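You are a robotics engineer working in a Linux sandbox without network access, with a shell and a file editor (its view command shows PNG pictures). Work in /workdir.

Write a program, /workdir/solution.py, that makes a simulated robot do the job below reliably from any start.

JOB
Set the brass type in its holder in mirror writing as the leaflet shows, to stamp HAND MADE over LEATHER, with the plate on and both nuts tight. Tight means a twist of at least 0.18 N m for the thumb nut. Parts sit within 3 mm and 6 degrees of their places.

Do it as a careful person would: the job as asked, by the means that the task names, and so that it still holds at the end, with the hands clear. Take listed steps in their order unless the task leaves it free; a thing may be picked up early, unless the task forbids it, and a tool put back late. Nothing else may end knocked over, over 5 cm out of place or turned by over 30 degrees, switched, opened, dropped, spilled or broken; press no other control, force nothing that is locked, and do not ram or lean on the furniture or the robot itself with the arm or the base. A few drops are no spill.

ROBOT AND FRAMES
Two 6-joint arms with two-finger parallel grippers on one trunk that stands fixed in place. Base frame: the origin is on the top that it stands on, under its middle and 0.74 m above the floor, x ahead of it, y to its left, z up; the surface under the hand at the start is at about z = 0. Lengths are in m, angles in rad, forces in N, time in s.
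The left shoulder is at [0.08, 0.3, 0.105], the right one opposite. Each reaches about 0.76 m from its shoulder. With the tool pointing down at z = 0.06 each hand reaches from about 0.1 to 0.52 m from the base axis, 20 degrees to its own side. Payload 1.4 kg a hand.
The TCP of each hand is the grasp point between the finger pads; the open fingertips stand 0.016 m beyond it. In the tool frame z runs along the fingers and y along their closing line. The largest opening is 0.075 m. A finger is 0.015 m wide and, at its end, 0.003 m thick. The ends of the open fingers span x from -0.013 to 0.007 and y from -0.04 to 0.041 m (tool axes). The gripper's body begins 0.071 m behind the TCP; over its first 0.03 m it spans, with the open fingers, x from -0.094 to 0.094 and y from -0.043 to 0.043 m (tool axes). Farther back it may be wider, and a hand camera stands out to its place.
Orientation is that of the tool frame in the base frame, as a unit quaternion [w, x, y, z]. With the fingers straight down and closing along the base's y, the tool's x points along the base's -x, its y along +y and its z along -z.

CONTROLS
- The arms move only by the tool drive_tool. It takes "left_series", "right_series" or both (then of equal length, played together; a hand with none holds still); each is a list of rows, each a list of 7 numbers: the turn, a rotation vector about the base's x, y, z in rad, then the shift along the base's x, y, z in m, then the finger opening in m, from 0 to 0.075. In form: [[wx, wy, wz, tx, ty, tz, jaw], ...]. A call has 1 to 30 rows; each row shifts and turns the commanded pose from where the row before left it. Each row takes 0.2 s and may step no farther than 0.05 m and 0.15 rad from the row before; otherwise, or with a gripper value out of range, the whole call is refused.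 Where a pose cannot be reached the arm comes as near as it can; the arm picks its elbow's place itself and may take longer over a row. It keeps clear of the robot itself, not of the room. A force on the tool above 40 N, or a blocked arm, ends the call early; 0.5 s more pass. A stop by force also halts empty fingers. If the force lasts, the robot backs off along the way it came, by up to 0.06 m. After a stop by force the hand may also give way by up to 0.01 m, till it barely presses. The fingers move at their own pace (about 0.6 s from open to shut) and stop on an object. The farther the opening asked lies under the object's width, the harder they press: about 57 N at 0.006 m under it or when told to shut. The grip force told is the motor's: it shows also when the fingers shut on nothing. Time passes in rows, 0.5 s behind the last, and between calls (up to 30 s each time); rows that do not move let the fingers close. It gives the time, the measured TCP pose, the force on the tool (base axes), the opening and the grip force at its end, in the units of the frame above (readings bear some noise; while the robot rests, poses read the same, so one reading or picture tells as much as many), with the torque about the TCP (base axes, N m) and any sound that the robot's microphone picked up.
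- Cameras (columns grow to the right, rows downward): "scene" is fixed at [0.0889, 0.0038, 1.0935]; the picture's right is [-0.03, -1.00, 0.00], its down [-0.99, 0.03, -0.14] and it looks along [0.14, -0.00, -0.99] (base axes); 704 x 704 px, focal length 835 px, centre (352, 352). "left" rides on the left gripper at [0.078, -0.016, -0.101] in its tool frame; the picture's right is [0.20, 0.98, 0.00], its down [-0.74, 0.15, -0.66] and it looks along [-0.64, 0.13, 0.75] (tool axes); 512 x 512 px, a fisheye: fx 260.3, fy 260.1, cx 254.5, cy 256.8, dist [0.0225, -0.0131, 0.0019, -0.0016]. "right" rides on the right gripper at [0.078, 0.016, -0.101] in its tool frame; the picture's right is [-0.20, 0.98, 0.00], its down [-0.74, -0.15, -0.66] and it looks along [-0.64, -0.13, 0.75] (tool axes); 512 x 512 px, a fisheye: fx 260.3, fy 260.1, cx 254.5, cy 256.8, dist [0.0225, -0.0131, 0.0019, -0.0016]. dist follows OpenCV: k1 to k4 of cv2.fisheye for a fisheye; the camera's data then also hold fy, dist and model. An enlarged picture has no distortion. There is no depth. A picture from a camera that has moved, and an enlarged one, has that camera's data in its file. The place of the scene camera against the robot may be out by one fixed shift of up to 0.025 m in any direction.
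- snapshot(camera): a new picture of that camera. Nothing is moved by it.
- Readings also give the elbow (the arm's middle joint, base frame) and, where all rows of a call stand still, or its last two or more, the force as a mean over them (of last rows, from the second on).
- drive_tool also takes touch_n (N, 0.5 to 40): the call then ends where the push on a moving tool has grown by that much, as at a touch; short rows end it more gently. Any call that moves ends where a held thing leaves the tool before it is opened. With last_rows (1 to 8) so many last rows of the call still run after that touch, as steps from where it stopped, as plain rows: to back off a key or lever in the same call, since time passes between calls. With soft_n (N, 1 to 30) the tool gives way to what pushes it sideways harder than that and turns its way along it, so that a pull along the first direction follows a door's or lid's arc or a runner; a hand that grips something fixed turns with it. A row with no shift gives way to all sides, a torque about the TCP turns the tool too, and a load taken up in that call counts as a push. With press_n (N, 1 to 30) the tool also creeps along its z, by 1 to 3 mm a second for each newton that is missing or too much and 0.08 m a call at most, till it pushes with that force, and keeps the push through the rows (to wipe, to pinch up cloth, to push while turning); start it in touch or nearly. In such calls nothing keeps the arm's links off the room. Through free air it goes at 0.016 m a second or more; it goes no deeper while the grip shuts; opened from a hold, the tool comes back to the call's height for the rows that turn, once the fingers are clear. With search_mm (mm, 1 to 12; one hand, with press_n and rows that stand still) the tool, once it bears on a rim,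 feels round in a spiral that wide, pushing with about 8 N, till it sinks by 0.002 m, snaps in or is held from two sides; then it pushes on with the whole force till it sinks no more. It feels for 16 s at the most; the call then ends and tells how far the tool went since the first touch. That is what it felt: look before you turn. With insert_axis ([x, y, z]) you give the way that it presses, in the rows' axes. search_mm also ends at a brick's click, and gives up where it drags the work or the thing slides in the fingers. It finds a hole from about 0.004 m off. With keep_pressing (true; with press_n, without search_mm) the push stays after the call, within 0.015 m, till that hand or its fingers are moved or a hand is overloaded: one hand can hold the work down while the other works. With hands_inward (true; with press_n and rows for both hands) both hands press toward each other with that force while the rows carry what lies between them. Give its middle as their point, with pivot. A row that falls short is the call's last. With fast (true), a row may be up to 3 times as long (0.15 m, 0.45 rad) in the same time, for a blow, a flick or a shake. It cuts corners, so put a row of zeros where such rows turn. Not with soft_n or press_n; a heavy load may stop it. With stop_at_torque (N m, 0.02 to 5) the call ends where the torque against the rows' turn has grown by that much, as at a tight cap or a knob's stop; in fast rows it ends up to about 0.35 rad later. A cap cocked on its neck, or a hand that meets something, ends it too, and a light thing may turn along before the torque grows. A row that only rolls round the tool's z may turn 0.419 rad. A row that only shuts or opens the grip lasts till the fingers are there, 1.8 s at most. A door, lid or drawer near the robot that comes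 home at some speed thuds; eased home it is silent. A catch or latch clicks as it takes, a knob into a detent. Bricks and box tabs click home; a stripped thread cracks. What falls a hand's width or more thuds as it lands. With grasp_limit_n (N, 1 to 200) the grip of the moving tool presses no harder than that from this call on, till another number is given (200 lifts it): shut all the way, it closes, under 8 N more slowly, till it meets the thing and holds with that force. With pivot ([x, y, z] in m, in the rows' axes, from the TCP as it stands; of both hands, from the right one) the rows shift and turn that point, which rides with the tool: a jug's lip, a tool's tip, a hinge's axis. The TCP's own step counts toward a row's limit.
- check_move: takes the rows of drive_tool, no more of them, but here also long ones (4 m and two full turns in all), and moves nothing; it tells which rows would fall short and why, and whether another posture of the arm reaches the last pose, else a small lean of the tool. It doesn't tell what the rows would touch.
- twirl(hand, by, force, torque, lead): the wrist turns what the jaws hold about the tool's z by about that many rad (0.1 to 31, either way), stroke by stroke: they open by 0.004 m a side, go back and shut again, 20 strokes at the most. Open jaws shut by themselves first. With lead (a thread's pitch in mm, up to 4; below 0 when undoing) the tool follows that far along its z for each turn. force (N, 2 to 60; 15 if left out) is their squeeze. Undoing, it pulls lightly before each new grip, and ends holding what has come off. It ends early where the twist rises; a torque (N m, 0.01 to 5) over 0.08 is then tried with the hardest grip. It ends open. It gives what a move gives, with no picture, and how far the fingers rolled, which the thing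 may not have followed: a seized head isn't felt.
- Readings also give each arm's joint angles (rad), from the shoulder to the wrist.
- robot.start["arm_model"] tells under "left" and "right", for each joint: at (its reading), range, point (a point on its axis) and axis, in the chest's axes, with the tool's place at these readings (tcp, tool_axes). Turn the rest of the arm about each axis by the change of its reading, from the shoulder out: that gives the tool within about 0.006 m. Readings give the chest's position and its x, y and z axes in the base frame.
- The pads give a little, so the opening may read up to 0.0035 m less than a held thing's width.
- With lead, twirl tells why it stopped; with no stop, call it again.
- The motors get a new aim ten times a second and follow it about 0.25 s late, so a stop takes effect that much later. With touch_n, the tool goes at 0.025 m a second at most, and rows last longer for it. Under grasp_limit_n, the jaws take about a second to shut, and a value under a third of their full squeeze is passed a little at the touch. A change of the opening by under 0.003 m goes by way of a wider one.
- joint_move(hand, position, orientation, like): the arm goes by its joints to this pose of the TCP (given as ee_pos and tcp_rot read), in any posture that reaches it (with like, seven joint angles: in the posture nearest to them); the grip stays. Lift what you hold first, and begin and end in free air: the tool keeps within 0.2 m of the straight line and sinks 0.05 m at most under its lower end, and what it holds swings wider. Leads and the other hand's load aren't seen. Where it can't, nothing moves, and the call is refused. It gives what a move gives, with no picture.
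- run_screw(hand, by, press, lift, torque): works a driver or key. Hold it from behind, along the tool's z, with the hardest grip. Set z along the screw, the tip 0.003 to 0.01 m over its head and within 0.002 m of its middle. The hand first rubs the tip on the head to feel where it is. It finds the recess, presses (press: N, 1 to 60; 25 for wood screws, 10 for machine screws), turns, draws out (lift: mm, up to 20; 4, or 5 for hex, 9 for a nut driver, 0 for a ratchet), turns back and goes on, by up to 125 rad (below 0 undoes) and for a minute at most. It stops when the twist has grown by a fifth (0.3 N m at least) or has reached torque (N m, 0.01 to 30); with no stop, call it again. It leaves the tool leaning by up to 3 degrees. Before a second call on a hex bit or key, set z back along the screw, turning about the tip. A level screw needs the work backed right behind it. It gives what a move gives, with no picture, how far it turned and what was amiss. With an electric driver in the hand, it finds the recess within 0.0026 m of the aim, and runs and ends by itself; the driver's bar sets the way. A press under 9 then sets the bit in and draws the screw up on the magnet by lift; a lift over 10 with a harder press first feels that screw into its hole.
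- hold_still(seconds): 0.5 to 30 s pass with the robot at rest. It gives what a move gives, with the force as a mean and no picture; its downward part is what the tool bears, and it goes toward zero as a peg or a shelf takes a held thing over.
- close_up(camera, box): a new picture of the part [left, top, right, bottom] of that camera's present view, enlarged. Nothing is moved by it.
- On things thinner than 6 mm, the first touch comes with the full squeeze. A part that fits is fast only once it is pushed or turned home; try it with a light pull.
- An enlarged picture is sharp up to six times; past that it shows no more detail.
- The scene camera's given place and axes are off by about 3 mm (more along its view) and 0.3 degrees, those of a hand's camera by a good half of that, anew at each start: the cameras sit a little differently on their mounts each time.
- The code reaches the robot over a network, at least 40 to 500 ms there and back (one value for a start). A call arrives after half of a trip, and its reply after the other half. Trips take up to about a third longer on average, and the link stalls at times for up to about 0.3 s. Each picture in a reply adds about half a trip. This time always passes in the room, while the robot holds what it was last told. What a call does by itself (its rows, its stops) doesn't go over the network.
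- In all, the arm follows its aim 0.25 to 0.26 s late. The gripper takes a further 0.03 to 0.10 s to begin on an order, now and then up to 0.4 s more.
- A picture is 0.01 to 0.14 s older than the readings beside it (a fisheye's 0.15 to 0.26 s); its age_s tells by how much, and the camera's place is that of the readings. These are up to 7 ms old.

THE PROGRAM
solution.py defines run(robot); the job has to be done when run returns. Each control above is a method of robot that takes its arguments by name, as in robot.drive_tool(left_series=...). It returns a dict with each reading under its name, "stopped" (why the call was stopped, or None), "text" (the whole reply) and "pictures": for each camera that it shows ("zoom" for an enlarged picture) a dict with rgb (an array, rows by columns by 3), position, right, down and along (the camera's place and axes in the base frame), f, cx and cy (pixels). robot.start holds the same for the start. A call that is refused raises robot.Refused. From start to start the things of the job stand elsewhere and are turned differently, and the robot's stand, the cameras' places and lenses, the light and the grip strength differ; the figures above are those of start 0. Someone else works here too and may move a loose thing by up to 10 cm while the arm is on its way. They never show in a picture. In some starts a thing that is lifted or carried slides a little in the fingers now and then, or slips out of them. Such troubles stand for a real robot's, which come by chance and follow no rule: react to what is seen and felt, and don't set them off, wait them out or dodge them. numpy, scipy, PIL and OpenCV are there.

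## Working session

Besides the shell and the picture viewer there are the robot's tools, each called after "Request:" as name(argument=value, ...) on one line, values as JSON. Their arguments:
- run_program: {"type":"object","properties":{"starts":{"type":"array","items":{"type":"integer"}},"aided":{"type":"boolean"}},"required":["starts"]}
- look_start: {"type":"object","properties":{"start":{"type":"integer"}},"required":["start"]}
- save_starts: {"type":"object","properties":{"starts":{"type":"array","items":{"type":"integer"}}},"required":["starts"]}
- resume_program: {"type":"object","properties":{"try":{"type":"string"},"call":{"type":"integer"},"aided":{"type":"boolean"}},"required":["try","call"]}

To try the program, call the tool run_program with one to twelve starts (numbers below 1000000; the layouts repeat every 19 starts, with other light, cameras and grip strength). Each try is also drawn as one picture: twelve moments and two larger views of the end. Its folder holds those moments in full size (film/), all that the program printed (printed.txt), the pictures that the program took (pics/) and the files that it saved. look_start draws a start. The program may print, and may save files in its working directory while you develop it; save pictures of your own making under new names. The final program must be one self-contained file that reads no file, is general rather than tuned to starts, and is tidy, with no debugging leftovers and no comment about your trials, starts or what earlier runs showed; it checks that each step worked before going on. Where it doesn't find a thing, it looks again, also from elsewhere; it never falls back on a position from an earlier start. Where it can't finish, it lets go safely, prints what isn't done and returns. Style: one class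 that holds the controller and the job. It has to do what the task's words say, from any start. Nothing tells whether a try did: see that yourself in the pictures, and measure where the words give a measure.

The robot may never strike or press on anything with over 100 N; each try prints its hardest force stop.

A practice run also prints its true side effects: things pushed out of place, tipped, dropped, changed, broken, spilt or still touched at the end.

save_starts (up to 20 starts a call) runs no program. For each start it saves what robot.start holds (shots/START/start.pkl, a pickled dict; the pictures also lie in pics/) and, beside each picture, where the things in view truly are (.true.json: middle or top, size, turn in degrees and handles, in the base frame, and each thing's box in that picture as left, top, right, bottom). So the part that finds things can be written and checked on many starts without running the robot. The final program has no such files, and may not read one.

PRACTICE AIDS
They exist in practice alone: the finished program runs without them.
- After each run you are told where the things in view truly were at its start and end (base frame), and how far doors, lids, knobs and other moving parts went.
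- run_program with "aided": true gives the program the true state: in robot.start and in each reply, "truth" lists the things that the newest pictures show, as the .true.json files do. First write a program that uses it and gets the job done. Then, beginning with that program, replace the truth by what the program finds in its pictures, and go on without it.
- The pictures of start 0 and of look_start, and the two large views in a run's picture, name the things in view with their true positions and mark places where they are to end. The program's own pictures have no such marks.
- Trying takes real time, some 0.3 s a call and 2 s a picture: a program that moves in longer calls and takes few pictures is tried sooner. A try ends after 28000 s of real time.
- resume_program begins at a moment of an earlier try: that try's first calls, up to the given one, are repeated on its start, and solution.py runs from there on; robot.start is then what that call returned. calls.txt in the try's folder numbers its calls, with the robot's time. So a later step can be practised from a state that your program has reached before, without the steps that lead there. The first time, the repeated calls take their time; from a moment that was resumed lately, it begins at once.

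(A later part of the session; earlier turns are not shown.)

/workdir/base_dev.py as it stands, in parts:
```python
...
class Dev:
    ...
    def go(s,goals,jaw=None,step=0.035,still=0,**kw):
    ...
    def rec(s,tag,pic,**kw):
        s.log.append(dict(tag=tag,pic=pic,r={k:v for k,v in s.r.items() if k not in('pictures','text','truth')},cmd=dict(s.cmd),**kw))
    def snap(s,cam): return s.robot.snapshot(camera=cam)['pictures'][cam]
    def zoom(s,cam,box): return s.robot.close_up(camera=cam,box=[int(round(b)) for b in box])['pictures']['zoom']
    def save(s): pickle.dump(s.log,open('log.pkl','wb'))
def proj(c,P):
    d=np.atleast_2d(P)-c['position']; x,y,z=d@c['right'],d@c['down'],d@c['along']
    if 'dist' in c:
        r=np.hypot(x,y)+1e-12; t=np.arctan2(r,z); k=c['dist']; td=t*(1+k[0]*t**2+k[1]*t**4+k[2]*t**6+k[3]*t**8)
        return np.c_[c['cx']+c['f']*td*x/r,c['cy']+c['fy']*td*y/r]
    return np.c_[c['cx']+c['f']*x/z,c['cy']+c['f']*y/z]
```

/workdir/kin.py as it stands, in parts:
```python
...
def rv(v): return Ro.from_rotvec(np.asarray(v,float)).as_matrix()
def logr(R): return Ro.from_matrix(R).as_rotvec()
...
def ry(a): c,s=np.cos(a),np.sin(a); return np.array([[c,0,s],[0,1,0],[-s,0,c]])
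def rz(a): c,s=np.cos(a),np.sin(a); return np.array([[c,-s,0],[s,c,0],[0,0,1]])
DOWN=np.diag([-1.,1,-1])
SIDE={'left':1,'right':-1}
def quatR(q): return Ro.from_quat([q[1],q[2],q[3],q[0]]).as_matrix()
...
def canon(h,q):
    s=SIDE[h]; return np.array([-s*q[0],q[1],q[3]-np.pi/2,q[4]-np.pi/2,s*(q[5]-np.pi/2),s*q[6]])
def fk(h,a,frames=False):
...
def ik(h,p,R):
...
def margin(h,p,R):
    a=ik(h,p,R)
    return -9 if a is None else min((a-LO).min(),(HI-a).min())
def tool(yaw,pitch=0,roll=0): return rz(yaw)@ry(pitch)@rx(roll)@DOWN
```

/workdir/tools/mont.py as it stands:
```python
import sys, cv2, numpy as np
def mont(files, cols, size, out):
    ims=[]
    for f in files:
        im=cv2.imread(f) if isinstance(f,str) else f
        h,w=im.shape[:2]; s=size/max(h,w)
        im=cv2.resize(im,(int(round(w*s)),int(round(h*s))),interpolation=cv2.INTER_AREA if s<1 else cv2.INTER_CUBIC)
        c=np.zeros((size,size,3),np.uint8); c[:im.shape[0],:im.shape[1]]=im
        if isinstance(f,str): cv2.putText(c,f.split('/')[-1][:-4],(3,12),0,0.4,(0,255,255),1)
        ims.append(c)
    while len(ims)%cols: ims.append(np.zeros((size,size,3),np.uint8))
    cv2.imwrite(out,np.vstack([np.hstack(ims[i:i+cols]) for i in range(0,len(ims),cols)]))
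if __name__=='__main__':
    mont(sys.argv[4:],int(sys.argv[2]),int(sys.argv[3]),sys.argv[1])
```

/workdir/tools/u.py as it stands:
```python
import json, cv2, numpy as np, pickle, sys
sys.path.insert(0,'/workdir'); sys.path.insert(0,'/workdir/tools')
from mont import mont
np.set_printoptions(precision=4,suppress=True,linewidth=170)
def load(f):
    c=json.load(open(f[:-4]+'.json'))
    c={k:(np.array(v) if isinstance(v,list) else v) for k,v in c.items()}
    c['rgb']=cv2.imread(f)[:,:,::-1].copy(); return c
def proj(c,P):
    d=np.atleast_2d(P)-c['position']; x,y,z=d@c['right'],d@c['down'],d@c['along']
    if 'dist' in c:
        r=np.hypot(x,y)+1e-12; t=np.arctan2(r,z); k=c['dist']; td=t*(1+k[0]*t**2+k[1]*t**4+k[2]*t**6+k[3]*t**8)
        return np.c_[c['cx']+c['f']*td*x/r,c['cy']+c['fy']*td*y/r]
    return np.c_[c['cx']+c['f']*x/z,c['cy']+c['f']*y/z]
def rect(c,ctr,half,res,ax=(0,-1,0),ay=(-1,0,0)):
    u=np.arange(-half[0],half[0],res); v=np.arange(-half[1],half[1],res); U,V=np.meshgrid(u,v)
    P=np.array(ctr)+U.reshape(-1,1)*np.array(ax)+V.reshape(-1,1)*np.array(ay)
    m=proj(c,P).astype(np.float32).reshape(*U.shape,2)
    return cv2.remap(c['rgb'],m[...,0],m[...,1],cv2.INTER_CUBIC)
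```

```bash
cd /workdir; cat > trk.py <<'EOF'
import cv2, numpy as np
from kin import *
def pose(R=np.eye(3),p=(0,0,0)):
    T=np.eye(4); T[:3,:3]=R; T[:3,3]=p; return T
def inv(T): return pose(T[:3,:3].T,-T[:3,:3].T@T[:3,3])
def ap(T,P): return np.asarray(P)@T[:3,:3].T+T[:3,3]
def twist(x): return pose(rv(x[3:]),x[:3])
def untwist(T): return np.r_[T[:3,3],logr(T[:3,:3])]
class View:
    def __init__(s,c):
        s.c=c; R=np.c_[c['right'],c['down'],c['along']]; u,_,vt=np.linalg.svd(R); s.T=pose(u@vt,c['position'])
        s.rgb=c['rgb']; s.img=np.sqrt(cv2.GaussianBlur(c['rgb'].astype(np.float32),(0,0),0.7)+10); s.n=s.rgb.shape[0]
    def px(s,P):
        c=s.c; x,y,z=P[...,0],P[...,1],P[...,2]
        if 'dist' in c:
            r=np.hypot(x,y)+1e-12; t=np.arctan2(r,z); k=c['dist']; td=t*(1+k[0]*t**2+k[1]*t**4+k[2]*t**6+k[3]*t**8)
            return np.stack([c['cx']+c['f']*td*x/r,c['cy']+c['fy']*td*y/r],-1)+OFF
        z=np.maximum(z,1e-4)
        return np.stack([c['cx']+c['f']*x/z,c['cy']+c['f']*y/z],-1)+OFF
    def at(s,uv,img=None):
        uv=uv.astype(np.float32); return cv2.remap(s.img if img is None else img,uv[...,0],uv[...,1],cv2.INTER_LINEAR,borderMode=cv2.BORDER_REPLICATE)
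OFF=-0.5
def seg(a,b,step,trim=0.0008):
    a=np.array(a,float);b=np.array(b,float);L=np.linalg.norm(b-a);t=(b-a)/L
    n=max(1,int(round((L-2*trim)/step))); s=trim+(np.arange(n)+.5)/n*(L-2*trim)
    return a+s[:,None]*t,np.tile(t,(n,1))
def measure(v,T,P,Tn,L):
    Q=ap(T,P); uv=v.px(Q); t=v.px(Q+1e-5*Tn@T[:3,:3].T)-uv; t/=np.linalg.norm(t,axis=1,keepdims=True)+1e-12
    n=np.c_[-t[:,1],t[:,0]]; s=np.arange(-L-1,L+1.01,0.5)
    prof=sum(v.at(uv[:,None]+s[None,:,None]*n[:,None]+k*t[:,None]) for k in (-1.5,0,1.5))/3
    g=np.linalg.norm(prof[:,2:]-prof[:,:-2],axis=2); s=s[1:-1]
    return uv,n,s,g
def peaks(s,g,sig):
    m=(g[:,1:-1]>=g[:,:-2])&(g[:,1:-1]>g[:,2:]); G=g[:,1:-1]
    sc=m*G/(G+0.8)*np.exp(-.5*(s[1:-1]/sig)**2); k=sc.argmax(1); i=np.arange(len(g))
    a,b,c=g[i,k],g[i,k+1],g[i,k+2]; d=s[k+1]+0.25*(a-c)/np.minimum(a-2*b+c,-1e-6)
    return d,np.where(sc[i,k]>0,b/(b+0.8),0)*(b>0.2)
def jac(v,T,P,n):
    uv=v.px(ap(T,P)); return np.stack([((v.px(ap(T@twist(np.eye(6)[k]*1e-6),P))-uv)*n).sum(1)*1e6 for k in range(6)],1)
EOF
cat > /tmp/cal1.py <<'EOF'
import sys; sys.path.insert(0,'/workdir/tools')
from u import *
from trk import *
import trk
D0=dict(L=.14,W=.033,pitch=.019,row=.017,pw=.0086,ph=.0106,dep=.005,th=.012)
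def holder(D,eye,step=.004):
    P=[];Tn=[];K=[]
    def add(a,b,kind,mask=None):
        p,t=seg(a,b,step); m=np.ones(len(p),bool) if mask is None else mask(p)
        P.append(p[m]);Tn.append(t[m]);K.append(np.full(m.sum(),kind))
    cs=[(-1,-1),(1,-1),(1,1),(-1,1)]; ns=[(0,-1),(1,0),(0,1),(-1,0)]
    for i in range(4):
        a=np.array([cs[i][0]*D['L'],cs[i][1]*D['W'],0]);b=np.array([cs[(i+1)%4][0]*D['L'],cs[(i+1)%4][1]*D['W'],0])
        add(a,b,0)
        if (eye-a)[:2]@ns[i]>0.02: add(a-[0,0,D['th']],b-[0,0,D['th']],1)
    for r in (-1,1):
      for k in range(-4,5):
        if r==1 and k==0: continue
        c=np.array([k*D['pitch'],r*D['row'],0])
        for i in range(4):
            a=c+[cs[i][0]*D['pw'],cs[i][1]*D['ph'],0];b=c+[cs[(i+1)%4][0]*D['pw'],cs[(i+1)%4][1]*D['ph'],0]
            vis=-((eye-a)[:2]@ns[i])/eye[2]
            add(a,b,2 if vis>0.15 else 4)
            if vis>0.15:
                def mk(p):
                    q=p+(eye-p)*(D['dep']/(eye[2]+D['dep']))-c; return (abs(q[:,0])<D['pw']-.0005)&(abs(q[:,1])<D['ph']-.0005)
                add(a-[0,0,D['dep']],b-[0,0,D['dep']],3,mk)
    return np.vstack(P),np.vstack(Tn),np.concatenate(K)
def valid(v,T,P):
    Q=ap(T,P); uv=v.px(Q); ok=(uv>8).all(1)&(uv<v.n-8).all(1)&(np.linalg.norm(uv-256,axis=1)<270)
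    dark=cv2.dilate((cv2.blur(v.rgb.max(2),(5,5))<50).astype(np.uint8),np.ones((5,5))); dark[:150]=0; dark[360:]=1
    i=np.clip(uv.astype(int),0,v.n-1); return ok&(dark[i[:,1],i[:,0]]==0)
def fit(v,T,D,sigs):
    for sig in sigs:
        P,Tn,K=holder(D,inv(T)[:3,3]); ok=valid(v,T,P)&(K<4); P,Tn,K=P[ok],Tn[ok],K[ok]
        if len(P)<50: return T,0,None
        uv,n,s,g=measure(v,T,P,Tn,max(3,int(2*sig))); d,w=peaks(s,g,sig); J=jac(v,T,P,n); x=np.zeros(6)
        for it in range(4):
            r=d-J@x; ww=w/(1+(r/(0.4*sig))**2)**2; x=np.linalg.solve(J.T@(J*ww[:,None])+np.diag([1e3]*3+[1e2]*3),J.T@(ww*d))
        T=T@twist(x)
    r=d-J@x
    return T,np.mean((abs(r)<0.7)*(w>0.3)),(P,K,r,w,J.T@(J*ww[:,None]),n,ww,J)
def coarse(v,T,D):
    P,Tn,K=holder(D,inv(T)[:3,3],.008); P,Tn=P[K<4],Tn[K<4]
    gx=cv2.Sobel(cv2.GaussianBlur(v.img.mean(2),(0,0),1.2),cv2.CV_32F,1,0)/8; gy=cv2.Sobel(cv2.GaussianBlur(v.img.mean(2),(0,0),1.2),cv2.CV_32F,0,1)/8; G=np.dstack([gx,gy])
    out=[]
    for a in np.radians(np.arange(-8,8.1,1)):
      for sc in (-.012,-.006,0,.006,.012):
        T1=T@pose(rz(a),(0,0,sc)); ok=valid(v,T1,P); Q=ap(T1,P[ok]); uv=v.px(Q); t=v.px(Q+1e-5*Tn[ok]@T1[:3,:3].T)-uv; t/=np.linalg.norm(t,axis=1,keepdims=True); n=np.c_[-t[:,1],t[:,0]]
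        if ok.sum()<30: continue
        jx=(v.px(ap(T1@pose(p=(1e-5,0,0)),P[ok]))-uv)*1e5; jy=(v.px(ap(T1@pose(p=(0,1e-5,0)),P[ok]))-uv)*1e5
        o=np.stack(np.meshgrid(np.arange(-.027,.028,.0015),np.arange(-.027,.028,.0015)),-1).reshape(-1,2)
        g=v.at(uv[None]+o[:,0,None,None]*jx+o[:,1,None,None]*jy,G); e=abs((g*n).sum(2)); S=(e/(np.linalg.norm(g,axis=2)+0.25))**2; S=S.mean(1)
        k=S.argmax(); out.append((S[k],T1@pose(p=(*o[k],0))))
    out.sort(key=lambda x:-x[0]); return [o[1] for o in out[:5]]
if __name__=='__main__':
  for st in map(int,sys.argv[1:]):
    log=pickle.load(open(f'/workdir/runs/004_start{st}/log.pkl','rb')); res=[]
    for e in log:
        v=View(e['pic']); Tw=pose(rz(-np.pi/2),[*e['H'][:2],0.024]); T0=inv(v.T)@Tw
        c=[fit(v,T,D0,[5,4,3,3,2,2,1.5,1.5,1]) for T in coarse(v,T0,D0)]
        if not c: continue
        T,q,x=max(c,key=lambda c:c[1]); e['T']=T; e['q']=q; e['Tw']=Tw; e['x']=x; e['Tr']=v.T; res.append(e)
    print(st,np.round([e['q'] for e in res],2))
    pickle.dump(res,open(f'/tmp/cal{st}.pkl','wb'))
EOF
export OMP_NUM_THREADS=1 OPENBLAS_NUM_THREADS=1; time (python3 /tmp/cal1.py 0 2 & python3 /tmp/cal1.py 6 9; wait)
```

```text
6 [0.69 0.6  0.6  0.71 0.69 0.63 0.5  0.7  0.57 0.67 0.55 0.8  0.68 0.67 0.61 0.7  0.62 0.69 0.66 0.69 0.62 0.79 0.7  0.56 0.64 0.81 0.57 0.64 0.53 0.7  0.62 0.54 0.57
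 0.67 0.48 0.74 0.65 0.54 0.74 0.6  0.69 0.44 0.53 0.81]
9 [0.6  0.58 0.59 0.66 0.49 0.59 0.54 0.64 0.5  0.74 0.69 0.74 0.59 0.69 0.54 0.71 0.59 0.64 0.62 0.74 0.72 0.69 0.59 0.7  0.56 0.78 0.53 0.62 0.68 0.66 0.67 0.66 0.7
 0.69 0.73 0.56 0.76 0.6  0.65 0.69 0.62 0.79 0.57 0.59]
0 [0.59 0.58 0.65 0.43 0.5  0.51 0.64 0.56 0.78 0.7  0.7  0.65 0.57 0.61 0.69 0.72 0.67 0.66 0.75 0.58 0.67 0.74 0.59 0.65 0.61 0.74 0.76 0.73 0.78 0.57 0.68 0.63 0.6
 0.85 0.79 0.62 0.79 0.53 0.66 0.75 0.75 0.64 0.76 0.7 ]
2 [0.57 0.7  0.56 0.69 0.78 0.55 0.6  0.61 0.5  0.68 0.56 0.68 0.71 0.66 0.6  0.53 0.68 0.68 0.63 0.68 0.79 0.76 0.71 0.49 0.73 0.55 0.72 0.5  0.63 0.7  0.67 0.59 0.64
 0.62 0.52 0.67 0.72 0.57 0.57 0.58 0.65 0.67 0.58 0.73]
real	3m59.226s
user	7m43.207s
sys	0m10.605s
```

```bash
cd /workdir; cat > /tmp/cal2.py <<'EOF'
import sys; sys.path.insert(0,'/workdir/tools'); sys.path.insert(0,'/tmp')
from u import *
from cal1 import *
from scipy.optimize import least_squares
res=pickle.load(open('/tmp/cal0.pkl','rb'))
ims=[]
for e in res[::8]:
    v=View(e['pic']); im=cv2.resize(v.rgb[:,:,::-1],None,fx=3,fy=3,interpolation=cv2.INTER_CUBIC); P,K,r,w=e['x'][:4]; uv=v.px(ap(e['T'],P))
    for p,rr in zip(uv,r): cv2.circle(im,tuple(np.round(p*3+1).astype(int)),1,(0,255,0) if abs(rr)<.7 else (0,0,255),-1)
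    c=np.clip(np.median(uv,0)*3-250,0,1036).astype(int); ims.append(im[c[1]:c[1]+500,c[0]:c[0]+500])
mont(ims,3,500,'/tmp/a.png')
for st in (0,2,6,9):
  res=pickle.load(open(f'/tmp/cal{st}.pkl','rb'))
  for h in SIDE:
    E=[e for e in res if e['hand']==h]
    X=inv(pose(*fk(h,canon(h,E[0]['r'][h+'_joint angles']))[::-1]))@E[0]['Tr']
    X=inv(pose(quatR(E[0]['r'][h+'_tcp_rot']),E[0]['r'][h+'_ee_pos']))@E[0]['Tr']
    A=[ik(h,(e['Tr']@inv(X))[:3,3],(e['Tr']@inv(X))[:3,:3]) for e in E]
    Tt=[e['Tw']@inv(e['T'])@inv(X) for e in E]
    B=[ik(h,T[:3,3],T[:3,:3]) for T in Tt]
    d=np.degrees([b-a for a,b in zip(A,B) if b is not None])
    print(st,h,'median',np.round(np.median(d,0),2),'mad',np.round(1.48*np.median(abs(d-np.median(d,0)),0),2))
    if st==0 and h=='left': print(np.c_[np.degrees(A),d].round(2))
EOF
python3 /tmp/cal2.py
```

```text
0 left median [ 0.56 -0.34  1.83 -0.82 -0.7  -3.5 ] mad [0.79 2.1  2.86 1.57 1.5  0.3 ]
[[-59.2   23.86 -12.91 -28.37  -2.4   93.21  -0.02  -0.71   2.34  -1.09  -0.21  -2.92]
 [-59.28   3.52  17.82 -45.08   0.58  67.22   0.22  -0.3    1.31  -0.1   -0.51  -3.03]
 [-43.89  10.65   3.5  -16.21  -7.51  52.     0.65  -1.65   3.66  -3.14  -1.    -3.68]
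 [-65.69  39.05 -31.75 -24.11  -5.02  13.4    0.21  -3.76   9.33  -6.91   0.88  -4.35]
 [-56.84  31.98 -18.34 -14.73  -2.64  91.04  -0.02  -0.9    2.74  -1.8   -0.14  -2.63]
 [-68.36  41.9  -42.22 -14.17   6.86  22.42   0.59  -0.81   3.37  -1.74  -0.77  -3.3 ]
 [-66.89  23.19  -5.01 -23.69  -4.26 -70.73   1.09   1.07  -0.12   0.26  -1.7   -3.69]
 [-68.55  32.12 -18.35 -22.74  -5.08 -46.19   1.5    0.98  -0.27   0.75  -2.03  -3.91]
 [-52.64   9.98  13.03 -38.24 -10.06 -83.77   0.53   0.12   0.85  -0.55  -0.63  -3.31]
 [-66.98  31.16 -23.09  -8.99  -4.19 -94.     0.3    1.18  -0.09  -0.02  -0.53  -2.73]
 [-70.68  33.26 -23.56 -10.76  -1.65 -80.94   1.16   1.78  -1.14   0.84  -1.72  -3.5 ]
 [-55.71  25.29 -15.25 -20.88  -2.25  13.35   1.1    0.04   1.15  -0.31  -1.89  -3.64]
 [-48.81  12.99  -0.36 -29.56  -7.47  58.34   0.12  -1.11   2.58  -1.42  -0.47  -3.14]
 [-64.98  49.84 -55.56  -5.26  -0.76   7.81  -0.28  -9.65  20.54 -13.8    1.48  -3.82]
 [-69.02  19.39  -2.53 -24.51   0.9  -88.68   1.09   1.19  -0.2    0.23  -1.73  -3.45]
 [-54.02  24.75  -9.99 -26.24 -10.84  86.02   0.15  -1.98   4.94  -3.92  -0.04  -3.32]
 [-65.86  21.55  -6.76 -23.27  -4.91 -78.19   1.16   1.08  -0.05   0.13  -1.73  -3.58]
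 [-53.11  54.15 -66.08  -7.56  -4.61   6.51   0.86  -2.66   6.95  -3.5   -1.74  -3.59]
 [-66.42  21.45 -11.9  -29.72   5.12 -87.9   -0.69  -0.38   2.63  -1.86   0.94  -2.6 ]
 [-61.61  23.92 -12.64 -32.62  -5.14 -16.83  -0.19  -1.86   5.54  -4.54   0.51  -3.59]
 [-72.75  25.28  -6.75 -27.97   2.57 -69.15   1.43   1.15  -0.24   0.42  -2.14  -3.83]
 [-72.65  32.93 -21.88 -15.94  -2.89 -80.04   1.     1.63  -0.9    0.83  -1.46  -3.5 ]]
0 right median [ 0.01  0.71  0.51  0.48 -0.56  1.31] mad [1.12 0.8  0.84 1.17 0.87 0.81]
2 left median [ 0.12  2.21 -0.    0.48  2.14 -3.05] mad [0.84 1.51 2.36 1.38 1.27 0.64]
2 right median [ 2.49 -1.39  2.14 -3.08 -2.82 -0.56] mad [0.69 0.85 1.75 1.14 0.65 0.44]
6 left median [-1.54 -0.54  1.96 -2.84  1.22  1.68] mad [0.74 1.21 1.43 0.97 0.75 0.85]
6 right median [-0.72  1.51  0.38  1.18 -1.01  2.74] mad [0.9  1.57 2.24 2.   1.3  1.07]
9 left median [-1.67  0.04  2.17 -3.05  2.39  3.68] mad [0.53 0.72 1.28 1.02 0.8  1.13]
9 right median [ 0.46 -1.46  2.81 -2.8  -0.04 -2.  ] mad [0.58 0.68 1.09 1.17 0.77 0.42]
```

View /tmp/a.png

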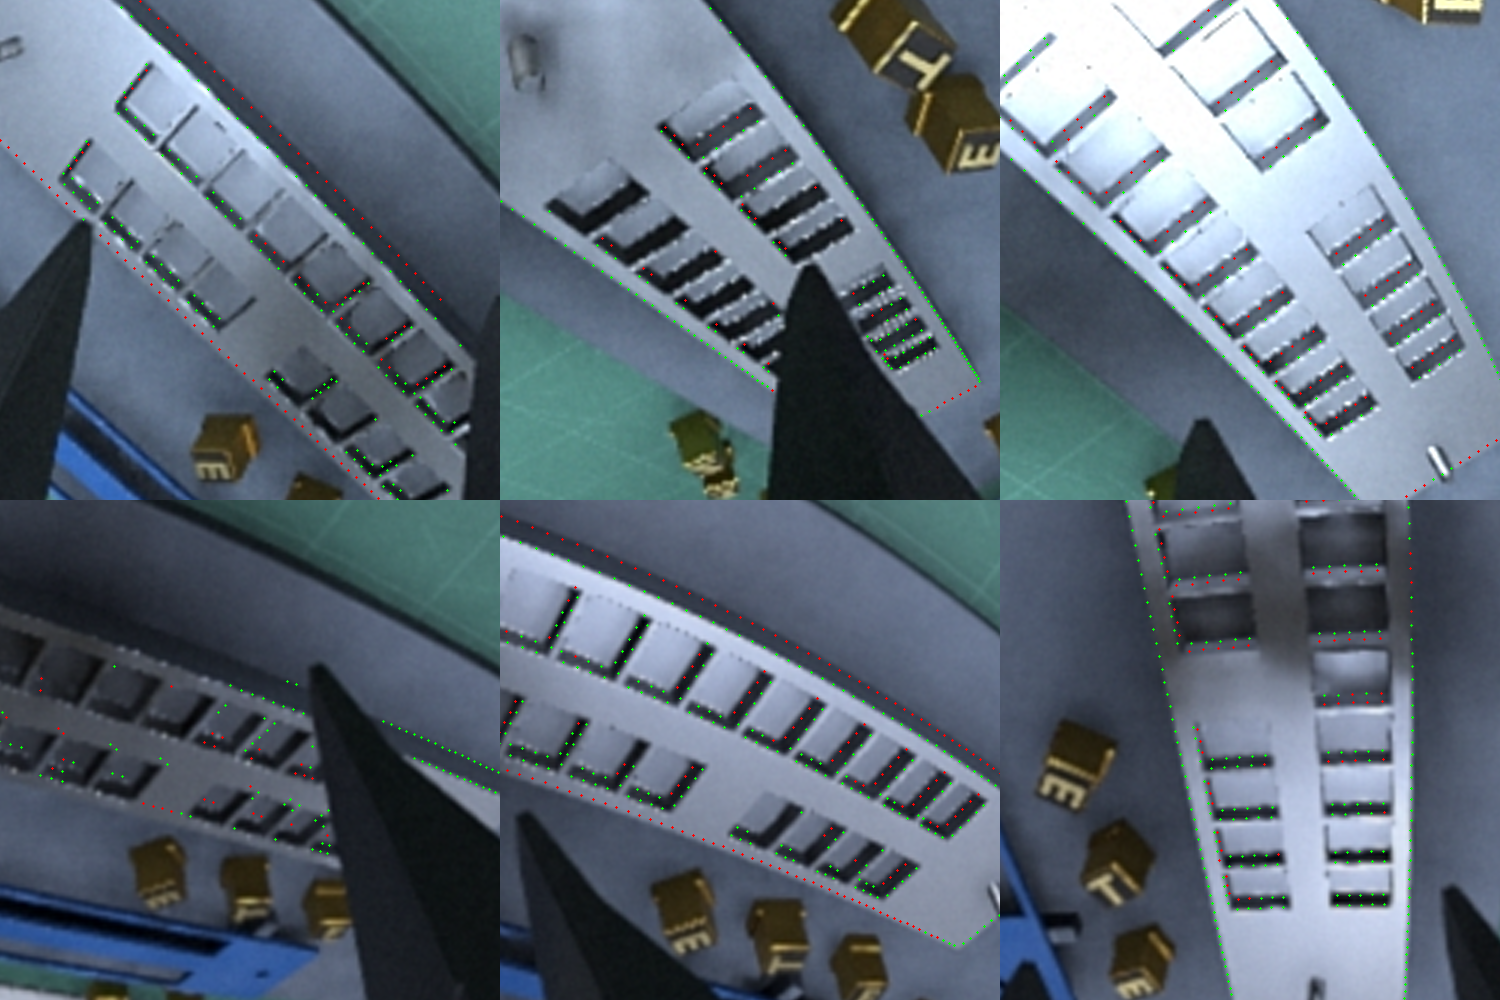

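```bash
cd /workdir; cat > /tmp/cal3.py <<'EOF'
import sys; sys.path.insert(0,'/workdir/tools'); sys.path.insert(0,'/tmp')
from u import *
from cal1 import *
res=pickle.load(open('/tmp/cal0.pkl','rb'))[::3]
V=[View(e['pic']) for e in res]
D=dict(D0)
def sc(D): return np.mean([fit(v,e['T'],D,[3,2,2,1.5,1])[1] for v,e in zip(V,res)])
for k,vals in [('dep',[.005,.006,.007,.008]),('th',[.009,.010,.011,.012,.013]),('dep',[.0055,.006,.0065,.007])]:
    s=[sc({**D,k:x}) for x in vals]; print(k,vals,np.round(s,3)); D[k]=vals[int(np.argmax(s))]
EOF
time python3 /tmp/cal3.py
```

```text
dep [0.005, 0.006, 0.007, 0.008] [0.686 0.789 0.845 0.801]
th [0.009, 0.01, 0.011, 0.012, 0.013] [0.842 0.843 0.837 0.845 0.856]
dep [0.0055, 0.006, 0.0065, 0.007] [0.754 0.804 0.842 0.856]
real	0m12.338s
user	0m12.416s
sys	0m0.108s
```

```bash
cd /workdir; cat > /tmp/cal3.py <<'EOF'
import sys; sys.path.insert(0,'/workdir/tools'); sys.path.insert(0,'/tmp')
from u import *
from cal1 import *
res=pickle.load(open('/tmp/cal0.pkl','rb'))[::3]
V=[View(e['pic']) for e in res]
D={**D0,'dep':.007}
def sc(D): return np.mean([fit(v,e['T'],D,[3,2,2,1.5,1])[1] for v,e in zip(V,res)])
for k,vals in [('th',[.013,.014,.015,.016,.017]),('dep',[.0065,.007,.0075]),('pw',[.0083,.0085,.0087]),('ph',[.0103,.0105,.0107]),('W',[.0328,.033,.0332])]:
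    s=[sc({**D,k:x}) for x in vals]; print(k,vals,np.round(s,3)); D[k]=vals[int(np.argmax(s))]
print(D)
for st in (0,2,6,9):
    res=pickle.load(open(f'/tmp/cal{st}.pkl','rb'))
    for e in res:
        v=View(e['pic']); e['T'],e['q'],e['x']=fit(v,e['T'],D,[4,3,3,2,2,2,1.5,1.5,1,1])
    print(np.round([e['q'] for e in res],2))
    pickle.dump(res,open(f'/tmp/calb{st}.pkl','wb'))
EOF
time python3 /tmp/cal3.py
```

```text
th [0.013, 0.014, 0.015, 0.016, 0.017] [0.856 0.881 0.885 0.879 0.866]
dep [0.0065, 0.007, 0.0075] [0.862 0.885 0.878]
pw [0.0083, 0.0085, 0.0087] [0.906 0.898 0.879]
ph [0.0103, 0.0105, 0.0107] [0.911 0.91  0.892]
W [0.0328, 0.033, 0.0332] [0.89  0.911 0.924]
{'L': 0.14, 'W': 0.0332, 'pitch': 0.019, 'row': 0.017, 'pw': 0.0083, 'ph': 0.0103, 'dep': 0.007, 'th': 0.015}
[0.96 0.83 0.89 0.9  0.95 0.93 0.96 0.92 0.94 0.96 0.98 0.92 0.9  0.86 1.   0.96 0.98 1.   0.98 0.85 0.96 0.99 0.95 0.93 0.81 0.94 0.93 0.9  0.97 0.81 0.99 0.93 0.99
 0.99 0.98 0.94 1.   0.98 0.98 0.92 0.89 0.88 0.99 0.93]
[0.96 0.99 0.82 0.91 0.91 0.87 0.43 0.93 0.8  0.96 0.94 1.   0.99 0.93 0.93 0.93 0.97 0.98 0.96 0.96 1.   1.   1.   0.83 0.97 0.82 1.   0.87 0.98 1.   0.97 0.96 0.95
 0.95 0.79 0.93 0.94 0.6  0.96 0.83 1.   0.99 0.99 1.  ]
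[0.82 0.98 0.83 1.   0.69 0.93 0.86 0.62 0.84 0.87 0.75 0.96 0.91 0.95 0.97 0.7  0.89 0.96 0.85 0.74 0.96 0.94 0.98 0.59 0.99 0.98 0.92 0.91 0.53 0.92 1.   0.95 0.61
 0.93 0.45 0.95 0.8  0.88 0.97 0.85 0.93 0.41 0.53 0.95]
[0.96 0.84 0.98 0.98 0.89 0.95 0.85 0.97 0.95 0.97 0.99 1.   0.94 0.74 0.55 1.   0.94 0.99 0.95 0.98 1.   0.96 0.95 0.95 0.92 1.   0.91 0.92 1.   0.96 0.99 0.92 0.97
 0.94 0.97 0.95 0.99 0.92 0.98 0.99 0.99 0.98 0.95 0.97]
real	0m45.009s
user	0m44.759s
sys	0m0.396s
```

```bash
cd /workdir; cat > /tmp/cal4.py <<'EOF'
import sys; sys.path.insert(0,'/workdir/tools'); sys.path.insert(0,'/tmp')
from u import *
from trk import *
from scipy.optimize import least_squares
def gtorque(h,a):
    p,R,F=fk(h,a,True)
    m=[(1.2,(F[1][0]+F[2][0])/2,1),(1.0,(F[2][0]+F[3][0])/2,2),(0.4,F[3][0],3),(0.4,F[4][0],4),(0.7,p+R@[-.035,0,-.09],5)]
    return np.array([sum(F[j][1]@np.cross(c-F[j][0],[0,0,-9.81*mm]) for mm,c,k in m if k>=j) for j in range(6)])
def model(h,a,th,dr):
    b=a+th[:6]+th[6:12]*gtorque(h,a)*0.01+th[24:30]*dr+th[30:36]*(a-a_ref)+th[36:42]*np.sign(gtorque(h,a))
    p,R=fk(h,b); B=pose(p=(0.06,.3*SIDE[h],0))
    return B@twist(th[12:18])@inv(B)@pose(R,p)@twist(th[18:24])
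a_ref=np.array([0,.4,-.2,-.3,0,0])
groups=dict(off=range(0,6),flex=range(7,11),base=range(12,18),cam=range(18,24),back=range(24,30),gain=range(30,36))
if __name__=='__main__':
 for st in (0,2,6,9):
  res=pickle.load(open(f'/tmp/calb{st}.pkl','rb'))
  for h in SIDE:
    E=[e for e in res if e['hand']==h]
    Xs=[inv(pose(quatR(e['r'][h+'_tcp_rot']),e['r'][h+'_ee_pos']))@e['Tr'] for e in E]
    X=Xs[0]@twist(np.mean([untwist(inv(Xs[0])@x) for x in Xs],0))
    for e in E: T=e['Tr']@inv(X); e['a']=ik(h,T[:3,3],T[:3,:3])
    for i,e in enumerate(E): e['dr']=np.sign(e['a']-E[i-1]['a']) if i else np.zeros(6)
    E=[e for e in E if e['q']>0.85]
    def rs(th): 
        out=[]
        for e in E:
            Tw=pose(rz(-np.pi/2),[*e['H'][:2],0.027]); d=untwist(inv(Tw)@model(h,e['a'],th,e['dr'])@X@e['T']); out.append(np.r_[d[:3]*1000,np.degrees(d[3:])])
        return np.array(out)
    for use in (['off'],['off','cam'],['off','cam','base'],['off','cam','base','flex'],['off','cam','base','flex','back'],['off','cam','base','flex','back','gain']):
        idx=[i for g in use for i in groups[g]]
        def full(x): th=np.zeros(42); th[idx]=x; return th
        s=least_squares(lambda x:np.r_[(rs(full(x))*[1,1,1,3,3,3]).ravel(),x*3],np.zeros(len(idx)),loss='soft_l1')
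        print(st,h,len(E),use[-1],rs(full(s.x)).std(0).round(2),end=' ' )
        th=full(s.x); print(np.degrees(th[groups[use[-1]]]).round(2) if use[-1] in('off','back') else th[groups[use[-1]]])
EOF
time python3 /tmp/cal4.py
```

```text
0 left 20 off [0.89 1.46 0.97 0.27 0.23 0.11] [ 1.04  0.8  -0.53  0.98 -1.62 -3.62]
0 left 20 cam [0.53 0.68 0.82 0.22 0.12 0.14] [ 0.0014  0.0028 -0.0039  0.005  -0.0027  0.0289]
0 left 20 base [0.32 0.58 0.42 0.18 0.09 0.13] [ 0.0033  0.0009 -0.0007  0.0078 -0.0153  0.0077]
0 left 20 flex [0.26 0.51 0.31 0.2  0.09 0.12] [ 0.111   0.0633 -0.0066 -0.0125]
0 left 20 back [0.27 0.33 0.26 0.19 0.09 0.08] [-0.09  0.    0.02  0.   -0.07 -0.02]
0 left 20 gain [0.24 0.32 0.25 0.19 0.09 0.07] [-0.0028 -0.0003 -0.0003 -0.0018 -0.0051 -0.0004]
0 right 20 off [2.81 1.84 1.2  0.27 0.26 0.19] [-0.32  1.   -0.49  1.47 -0.27  1.5 ]
0 right 20 cam [1.26 0.74 1.05 0.2  0.17 0.2 ] [ 0.0008  0.0026  0.0013 -0.0057  0.001  -0.0148]
0 right 20 base [0.57 0.41 0.31 0.19 0.15 0.16] [ 0.0077 -0.0009 -0.0049 -0.0013 -0.0157  0.0007]
0 right 20 flex [0.53 0.39 0.3  0.2  0.15 0.16] [ 0.037  -0.0176  0.0511  0.0764]
0 right 20 back [0.31 0.22 0.21 0.18 0.14 0.09] [-0.12 -0.03 -0.04 -0.05 -0.04 -0.01]
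0 right 20 gain [0.28 0.2  0.22 0.18 0.12 0.1 ] [-0.0047 -0.0034 -0.0018 -0.0084 -0.0099  0.0005]
2 left 19 off [2.51 1.57 2.14 0.36 0.25 0.18] [ 0.24  2.04 -0.86  1.44  2.08 -2.94]
2 left 19 cam [2.12 1.08 2.04 0.34 0.21 0.2 ] [-0.0014  0.0008 -0.0023  0.003  -0.0021  0.0252]
2 left 19 base [0.6  0.56 0.35 0.3  0.14 0.14] [ 0.0125 -0.0025 -0.0055  0.001  -0.0295 -0.0021]
2 left 19 flex [0.57 0.56 0.32 0.31 0.13 0.14] [ 0.0249  0.1227  0.1097 -0.0196]
2 left 19 back [0.46 0.29 0.24 0.28 0.13 0.08] [-0.14 -0.03 -0.02 -0.02 -0.02 -0.06]
2 left 19 gain [0.42 0.3  0.25 0.26 0.13 0.08] [-0.0028 -0.0024  0.003  -0.0038  0.003   0.0004]
2 right 17 off [1.97 1.08 2.28 0.29 0.27 0.21] [ 1.98 -1.11  1.57 -2.48 -2.4   0.04]
2 right 17 cam [1.95 1.29 1.65 0.28 0.28 0.21] [ 0.0003 -0.0018 -0.0061 -0.0024 -0.0014  0.0014]
2 right 17 base [0.66 0.63 0.56 0.32 0.19 0.22] [-0.0087  0.001  -0.0009  0.0072 -0.0214  0.0053]
2 right 17 flex [0.57 0.54 0.56 0.3  0.18 0.22] [0.0924 0.1771 0.2088 0.0159]
2 right 17 back [0.52 0.49 0.54 0.28 0.17 0.12] [-0.05 -0.01 -0.03 -0.03 -0.05 -0.18]
2 right 17 gain [0.47 0.48 0.49 0.26 0.12 0.12] [-0.0023 -0.0093 -0.0011 -0.0203 -0.0119 -0.0016]
6 left 14 off [2.04 1.99 1.16 0.3  0.18 0.22] [-1.28 -0.55  1.21 -2.04  1.07  1.52]
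6 left 14 cam [0.99 0.96 1.27 0.32 0.2  0.22] [-0.0021  0.0015 -0.0019 -0.     -0.0001 -0.0157]
6 left 14 base [0.57 0.67 0.41 0.21 0.11 0.2 ] [-0.0051  0.0012 -0.0017  0.0088 -0.0179  0.0005]
6 left 14 flex [0.49 0.58 0.35 0.23 0.11 0.2 ] [ 0.0942 -0.0082 -0.0841  0.0117]
6 left 14 back [0.45 0.36 0.37 0.2  0.1  0.13] [-0.14 -0.03  0.01  0.02 -0.   -0.05]
6 left 14 gain [0.36 0.31 0.38 0.2  0.1  0.12] [-0.0003 -0.0051 -0.0029  0.0009 -0.0168 -0.0011]
6 right 14 off [2.36 2.86 1.93 0.28 0.27 0.16] [-0.86  2.2  -1.2   2.46 -1.03  2.52]
6 right 14 cam [2.09 1.08 1.34 0.29 0.22 0.15] [-0.0033  0.0011  0.0011  0.0036 -0.0015 -0.0225]
6 right 14 base [0.59 0.52 0.43 0.23 0.12 0.15] [ 0.0132 -0.0024 -0.0034 -0.015  -0.0127  0.0016]
6 right 14 flex [0.52 0.48 0.39 0.24 0.11 0.14] [ 0.0924  0.0575  0.0669 -0.0003]
6 right 14 back [0.28 0.34 0.37 0.21 0.1  0.1 ] [-0.15 -0.02 -0.01  0.01 -0.06 -0.02]
6 right 14 gain [0.29 0.32 0.36 0.2  0.1  0.09] [ 0.0004  0.0023  0.0001 -0.006  -0.0109  0.0014]
9 left 19 off [1.78 2.65 1.98 0.37 0.37 0.44] [-1.25 -0.11  1.8  -2.48  2.13  3.14]
9 left 19 cam [1.62 0.92 2.07 0.39 0.33 0.44] [-0.003  -0.0014  0.0015  0.0023  0.0007 -0.0278]
9 left 19 base [1.38 0.91 0.5  0.38 0.21 0.46] [-0.0022  0.0019 -0.0025  0.0049 -0.0284 -0.0018]
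9 left 19 flex [1.33 0.9  0.44 0.38 0.21 0.46] [0.0599 0.2998 0.0909 0.0024]
9 left 19 back [0.92 0.72 0.4  0.32 0.2  0.2 ] [-0.24 -0.11 -0.11  0.02 -0.07 -0.33]
9 left 19 gain [0.9  0.66 0.32 0.29 0.22 0.19] [ 0.001  -0.0157 -0.0048 -0.0227 -0.0146  0.0001]
9 right 22 off [1.42 1.33 1.71 0.24 0.16 0.17] [ 0.34 -1.01  1.53 -1.39  0.32 -1.92]
9 right 22 cam [0.92 0.73 1.11 0.24 0.18 0.18] [ 0.0025  0.0006 -0.0041 -0.0011 -0.0033  0.0162]
9 right 22 base [0.58 0.47 0.43 0.22 0.14 0.18] [-0.0029 -0.0019 -0.0029 -0.0006 -0.0133 -0.0022]
9 right 22 flex [0.53 0.48 0.43 0.22 0.14 0.18] [0.0452 0.0303 0.1025 0.0657]
9 right 22 back [0.34 0.41 0.36 0.17 0.11 0.08] [-0.07 -0.07 -0.06 -0.06 -0.11 -0.13]
9 right 22 gain [0.33 0.4  0.35 0.17 0.1  0.08] [-0.0021 -0.0034  0.0001 -0.0071 -0.011   0.0002]
real	5m34.410s
user	5m34.200s
sys	0m0.176s
```

```bash
cd /workdir
cat > e2.py <<'EOF'
def run(robot):
    d=Dev(robot); out=open('log.txt','w')
    TR=robot.start['truth']; sc=robot.start['pictures']['scene']
    def jgo(h,p,R,jaw=None):
        a0=ik(h,*d.cmd[h]); a1=ik(h,np.array(p),R); k=max(1,int(np.ceil(np.abs(a1-a0).max()/0.8)))
        for i in range(1,k+1): d.go({h:fk(h,a0+(a1-a0)*i/k)},jaw=jaw)
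    def zs(P,w):
        u=proj(sc,P)[0]; u=np.clip(u,w/2,704-w/2); return d.zoom('scene',[u[0]-w/2,u[1]-w/2,u[0]+w/2,u[1]+w/2])
    def zh(h,P,w):
        p,R=d.pose(h); sg=SIDE[h]
        c=dict(robot.start['pictures'][h]); p0=np.array(robot.start[h+'_ee_pos']); R0=quatR(robot.start[h+'_tcp_rot'])
        u=proj(c,p0+R0@R.T@(np.array(P)-p))[0]; u=np.clip(u,w/2,512-w/2); return d.zoom(h,[u[0]-w/2,u[1]-w/2,u[0]+w/2,u[1]+w/2])
    jgo('left',(0.2,0.5,0.12),tool(0.9))
    h='right'
    for roll,jaw in ((0,0.075),(np.pi/2,0.075),(-np.pi/2,0.02),(0,0.02)):
        R=rz(0.6)@ry(-1.45)@rz(roll)@DOWN; p=np.array([0.42,-0.05,0.35]); print(margin(h,p,R),file=out)
        jgo(h,p,R,jaw); d.rec('grip',zs(p-0.09*R[:,2],300)); d.rec('grip',zs(p-0.03*R[:,2],130))
        d.rec('tips',d.zoom(h,[156,156,356,356]))
    jgo(h,(0.3,-0.2,0.12),tool(0.3),0.075)
    # friction
    rng=np.random.default_rng(0)
    for base in ((0.3,-0.15,0.07),(0.33,0.03,0.06)):
      jgo(h,base,tool(1.3))
      a0=ik(h,*d.cmd[h])
      for k in range(30):
        a=a0+rng.uniform(-.012,.012,6); d.go({h:fk(h,a)}); d.rec('fric',None,a=a)
    # parts
    for P,w,poses in (((0.305,-0.217,0.03),110,[((0.305,-0.217,0.075),1.2),((0.33,-0.21,0.075),-0.5)]),
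                      ((0.44,-0.21,0.024),170,[((0.44,-0.19,0.07),1.2),((0.44,-0.21,0.07),0.)]),
                      ((0.373,-0.071,0.025),100,[((0.373,-0.071,0.07),0.),((0.373,-0.071,0.07),0.9),((0.373,-0.071,0.07),1.7)]),
                      ((0.206,-0.302,0.009),100,[((0.206,-0.302,0.05),0.),((0.206,-0.302,0.05),1.),((0.206,-0.302,0.05),-1.5)])):
        for p,yaw in poses:
            jgo(h,np.array(p)+[0,0,0.03],tool(yaw)); d.go({h:(np.array(p),tool(yaw))},jaw=0.05); d.rec('part',zh(h,P,w),P=P); d.go({h:(np.array(p)+[0,0,0.03],tool(yaw))})
    jgo(h,(0.15,-0.55,0.12),tool(-1.0))
    h='left'
    for yaw in (-1.5,0.):
        p=np.array([0.317,0.097,0.06]); jgo(h,p+[0,0,.04],tool(yaw)); d.go({h:(p,tool(yaw))}); d.rec('nut',zh(h,(0.317,0.097,0.017),110)); d.go({h:(p+[0,0,.04],tool(yaw))})
    jgo(h,(0.15,0.55,0.12),tool(1.0))
    d.rec('scene',d.snap('scene'))
    for t in TR:
        if 'holder' not in t['name']: d.rec('letter',zs(t['centre'],117),t=t)
    for P in ((0.39,0.09,.03),(0.335,-0.33,.03),(0.35,-0.42,.03),(0.44,-0.2,.03),(0.44,0.0,.03)): d.rec('extra',zs(P,117))
    d.save()
EOF
cat kin.py base_dev.py e2.py > solution.py
```

```text
(no output)
```

Request:
run_program(starts=[0], aided=true)

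```text
start 0: the program ran to its end; ended at 193 s after 174 calls; force stops 0; side effects: none; picture: runs/005_start0/film.png
truly, at the start (base frame, m): type holder middle [0.305, -0.095, 0.027], turned -90.0 degrees; letter h type middle [0.206, -0.302, 0.009], turned -84.0 degrees; letter a type middle [0.423, -0.41, 0.025], turned 125.0 degrees; letter n type middle [0.219, -0.185, 0.013], turned -98.0 degrees; letter d type middle [0.189, 0.197, 0.013], turned 55.0 degrees; letter m type middle [0.208, -0.219, 0.013], turned -113.0 degrees; letter a type middle [0.375, 0.244, 0.025], turned 95.0 degrees; letter d type middle [0.293, 0.236, 0.025], turned 101.0 degrees; letter e type middle [0.372, 0.019, 0.025], turned -70.0 degrees; diamond type middle [0.502, 0.209, 0.013], turned 98.0 degrees; letter l type middle [0.518, -0.022, 0.008], turned -137.0 degrees; letter e type middle [0.2, -0.34, 0.013], turned -3.0 degrees; letter a type middle [0.183, 0.001, 0.013], turned -1.0 degrees; letter t type middle [0.369, -0.03, 0.025], turned -155.0 degrees; letter e type middle [0.373, -0.071, 0.025], turned -125.0 degrees; letter r type middle [0.498, 0.142, 0.013], turned -67.0 degrees
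truly, at the end (base frame, m): type holder middle [0.305, -0.095, 0.027], turned -90.0 degrees; letter h type middle [0.206, -0.302, 0.009], turned -84.0 degrees; letter a type middle [0.423, -0.41, 0.025], turned 125.0 degrees; letter n type middle [0.219, -0.185, 0.013], turned -98.0 degrees; letter d type middle [0.189, 0.197, 0.013], turned 55.0 degrees; letter m type middle [0.208, -0.219, 0.013], turned -113.0 degrees; letter a type middle [0.375, 0.244, 0.025], turned 95.0 degrees; letter d type middle [0.293, 0.236, 0.025], turned 101.0 degrees; letter e type middle [0.372, 0.019, 0.025], turned -70.0 degrees; diamond type middle [0.502, 0.209, 0.013], turned 98.0 degrees; letter l type middle [0.518, -0.022, 0.008], turned -137.0 degrees; letter e type middle [0.2, -0.34, 0.013], turned -3.0 degrees; letter a type middle [0.183, 0.001, 0.013], turned -1.0 degrees; letter t type middle [0.369, -0.03, 0.025], turned -155.0 degrees; letter h type middle [0.513, -0.407, 0.008], turned -61.0 degrees; letter e type middle [0.373, -0.071, 0.025], turned -125.0 degrees
```

```bash
cd /workdir; cat runs/005_start0/log.txt; python3 - <<'EOF'
import sys; sys.path.insert(0,'tools')
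from u import *
from kin import *
L=pickle.load(open('runs/005_start0/log.pkl','rb'))
g=[e for e in L if e['tag']=='grip']
ims=[]
for e in g[0:8:2]:
    c=e['pic']; p=np.array(e['r']['right_ee_pos']); R=quatR(e['r']['right_tcp_rot'])
    ax=0 if abs(R[2,0])<0.7 else 1
    r=rect(c,p-0.10*R[:,2],(0.13,0.13),0.0004,R[:,ax],R[:,2]); r=(255*(r/255.)**0.6).astype(np.uint8)[:,:,::-1].copy()
    for k in range(-12,13,2):
        cv2.line(r,(int(325+k*25),0),(int(325+k*25),8),(0,255,255),1); cv2.putText(r,str(k*10),(int(315+k*25),20),0,.35,(0,255,255))
        cv2.line(r,(0,int(325+k*25)),(8,int(325+k*25)),(0,255,255),1); cv2.putText(r,str(k*10-100),(10,int(329+k*25)),0,.35,(0,255,255))
    cv2.drawMarker(r,(325,575),(0,0,255),cv2.MARKER_CROSS,10); ims.append(r); print(ax,R[2])
mont(ims,2,650,'/tmp/a.png')
F=[e for e in L if e['tag']=='fric']
A=np.array([e['a'] for e in F]); Q=np.array([ik('right',np.array(e['r']['right_ee_pos']),quatR(e['r']['right_tcp_rot'])) for e in F])
for sl in (slice(0,30),slice(30,60)):
  for j in range(6):
    a,q=A[sl,j],Q[sl,j]; dq=np.diff(q); s=(a-q)[1:]
    print(j,'up',(1000*s[dq>.003].mean()).round(1),(1000*s[dq>.003].std()).round(1),'dn',(1000*s[dq<-.003].mean()).round(1),(1000*s[dq<-.003].std()).round(1), 'still',(1000*s[abs(dq)<.001]).round(1))
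EOF
```

```text
1.2571767826471945
0.5090036215780391
0.5063028700467804
1.2571767826471945
1 [-0.9922  0.003  -0.1246]
0 [-0.0043 -0.9921 -0.1251]
0 [-0.0039  0.9925 -0.1225]
1 [-0.993   0.004  -0.1184]
0 up 1.0 2.5 dn -2.5 2.2 still [3.4 4.2 2.1]
1 up 3.5 2.4 dn -1.5 2.4 still [ 8.9  1.5 -4.1 -3.  -1.8  3.4  6.7]
2 up 4.3 3.5 dn 0.7 3.4 still [ 5.7  3.   2.5  1.  -4.1]
3 up -3.9 3.0 dn -5.5 3.2 still [-4.2 -2.1 -2.8]
4 up -0.0 1.6 dn -4.3 2.8 still [-1.1 -3.3 -3.4  3.3]
5 up -0.1 2.4 dn -2.3 2.5 still [-6.2 -5.9 -0.  -1.4]
0 up 2.0 2.6 dn -1.1 1.6 still [-1.8  3.2  0.6]
1 up 1.4 2.5 dn -4.5 5.0 still [ 3.5 -5.7 -5.6  2.8]
2 up 2.3 6.2 dn 2.2 6.1 still [-9.6 -6.9]
3 up -1.9 4.8 dn -1.0 5.7 still [6.2 0.6]
4 up 0.1 3.2 dn -4.7 1.7 still [-2.3 -3.6 -2.3  0.3 -1.5]
5 up -2.5 2.4 dn -2.9 1.9 still [ 1.  -4.8]
```

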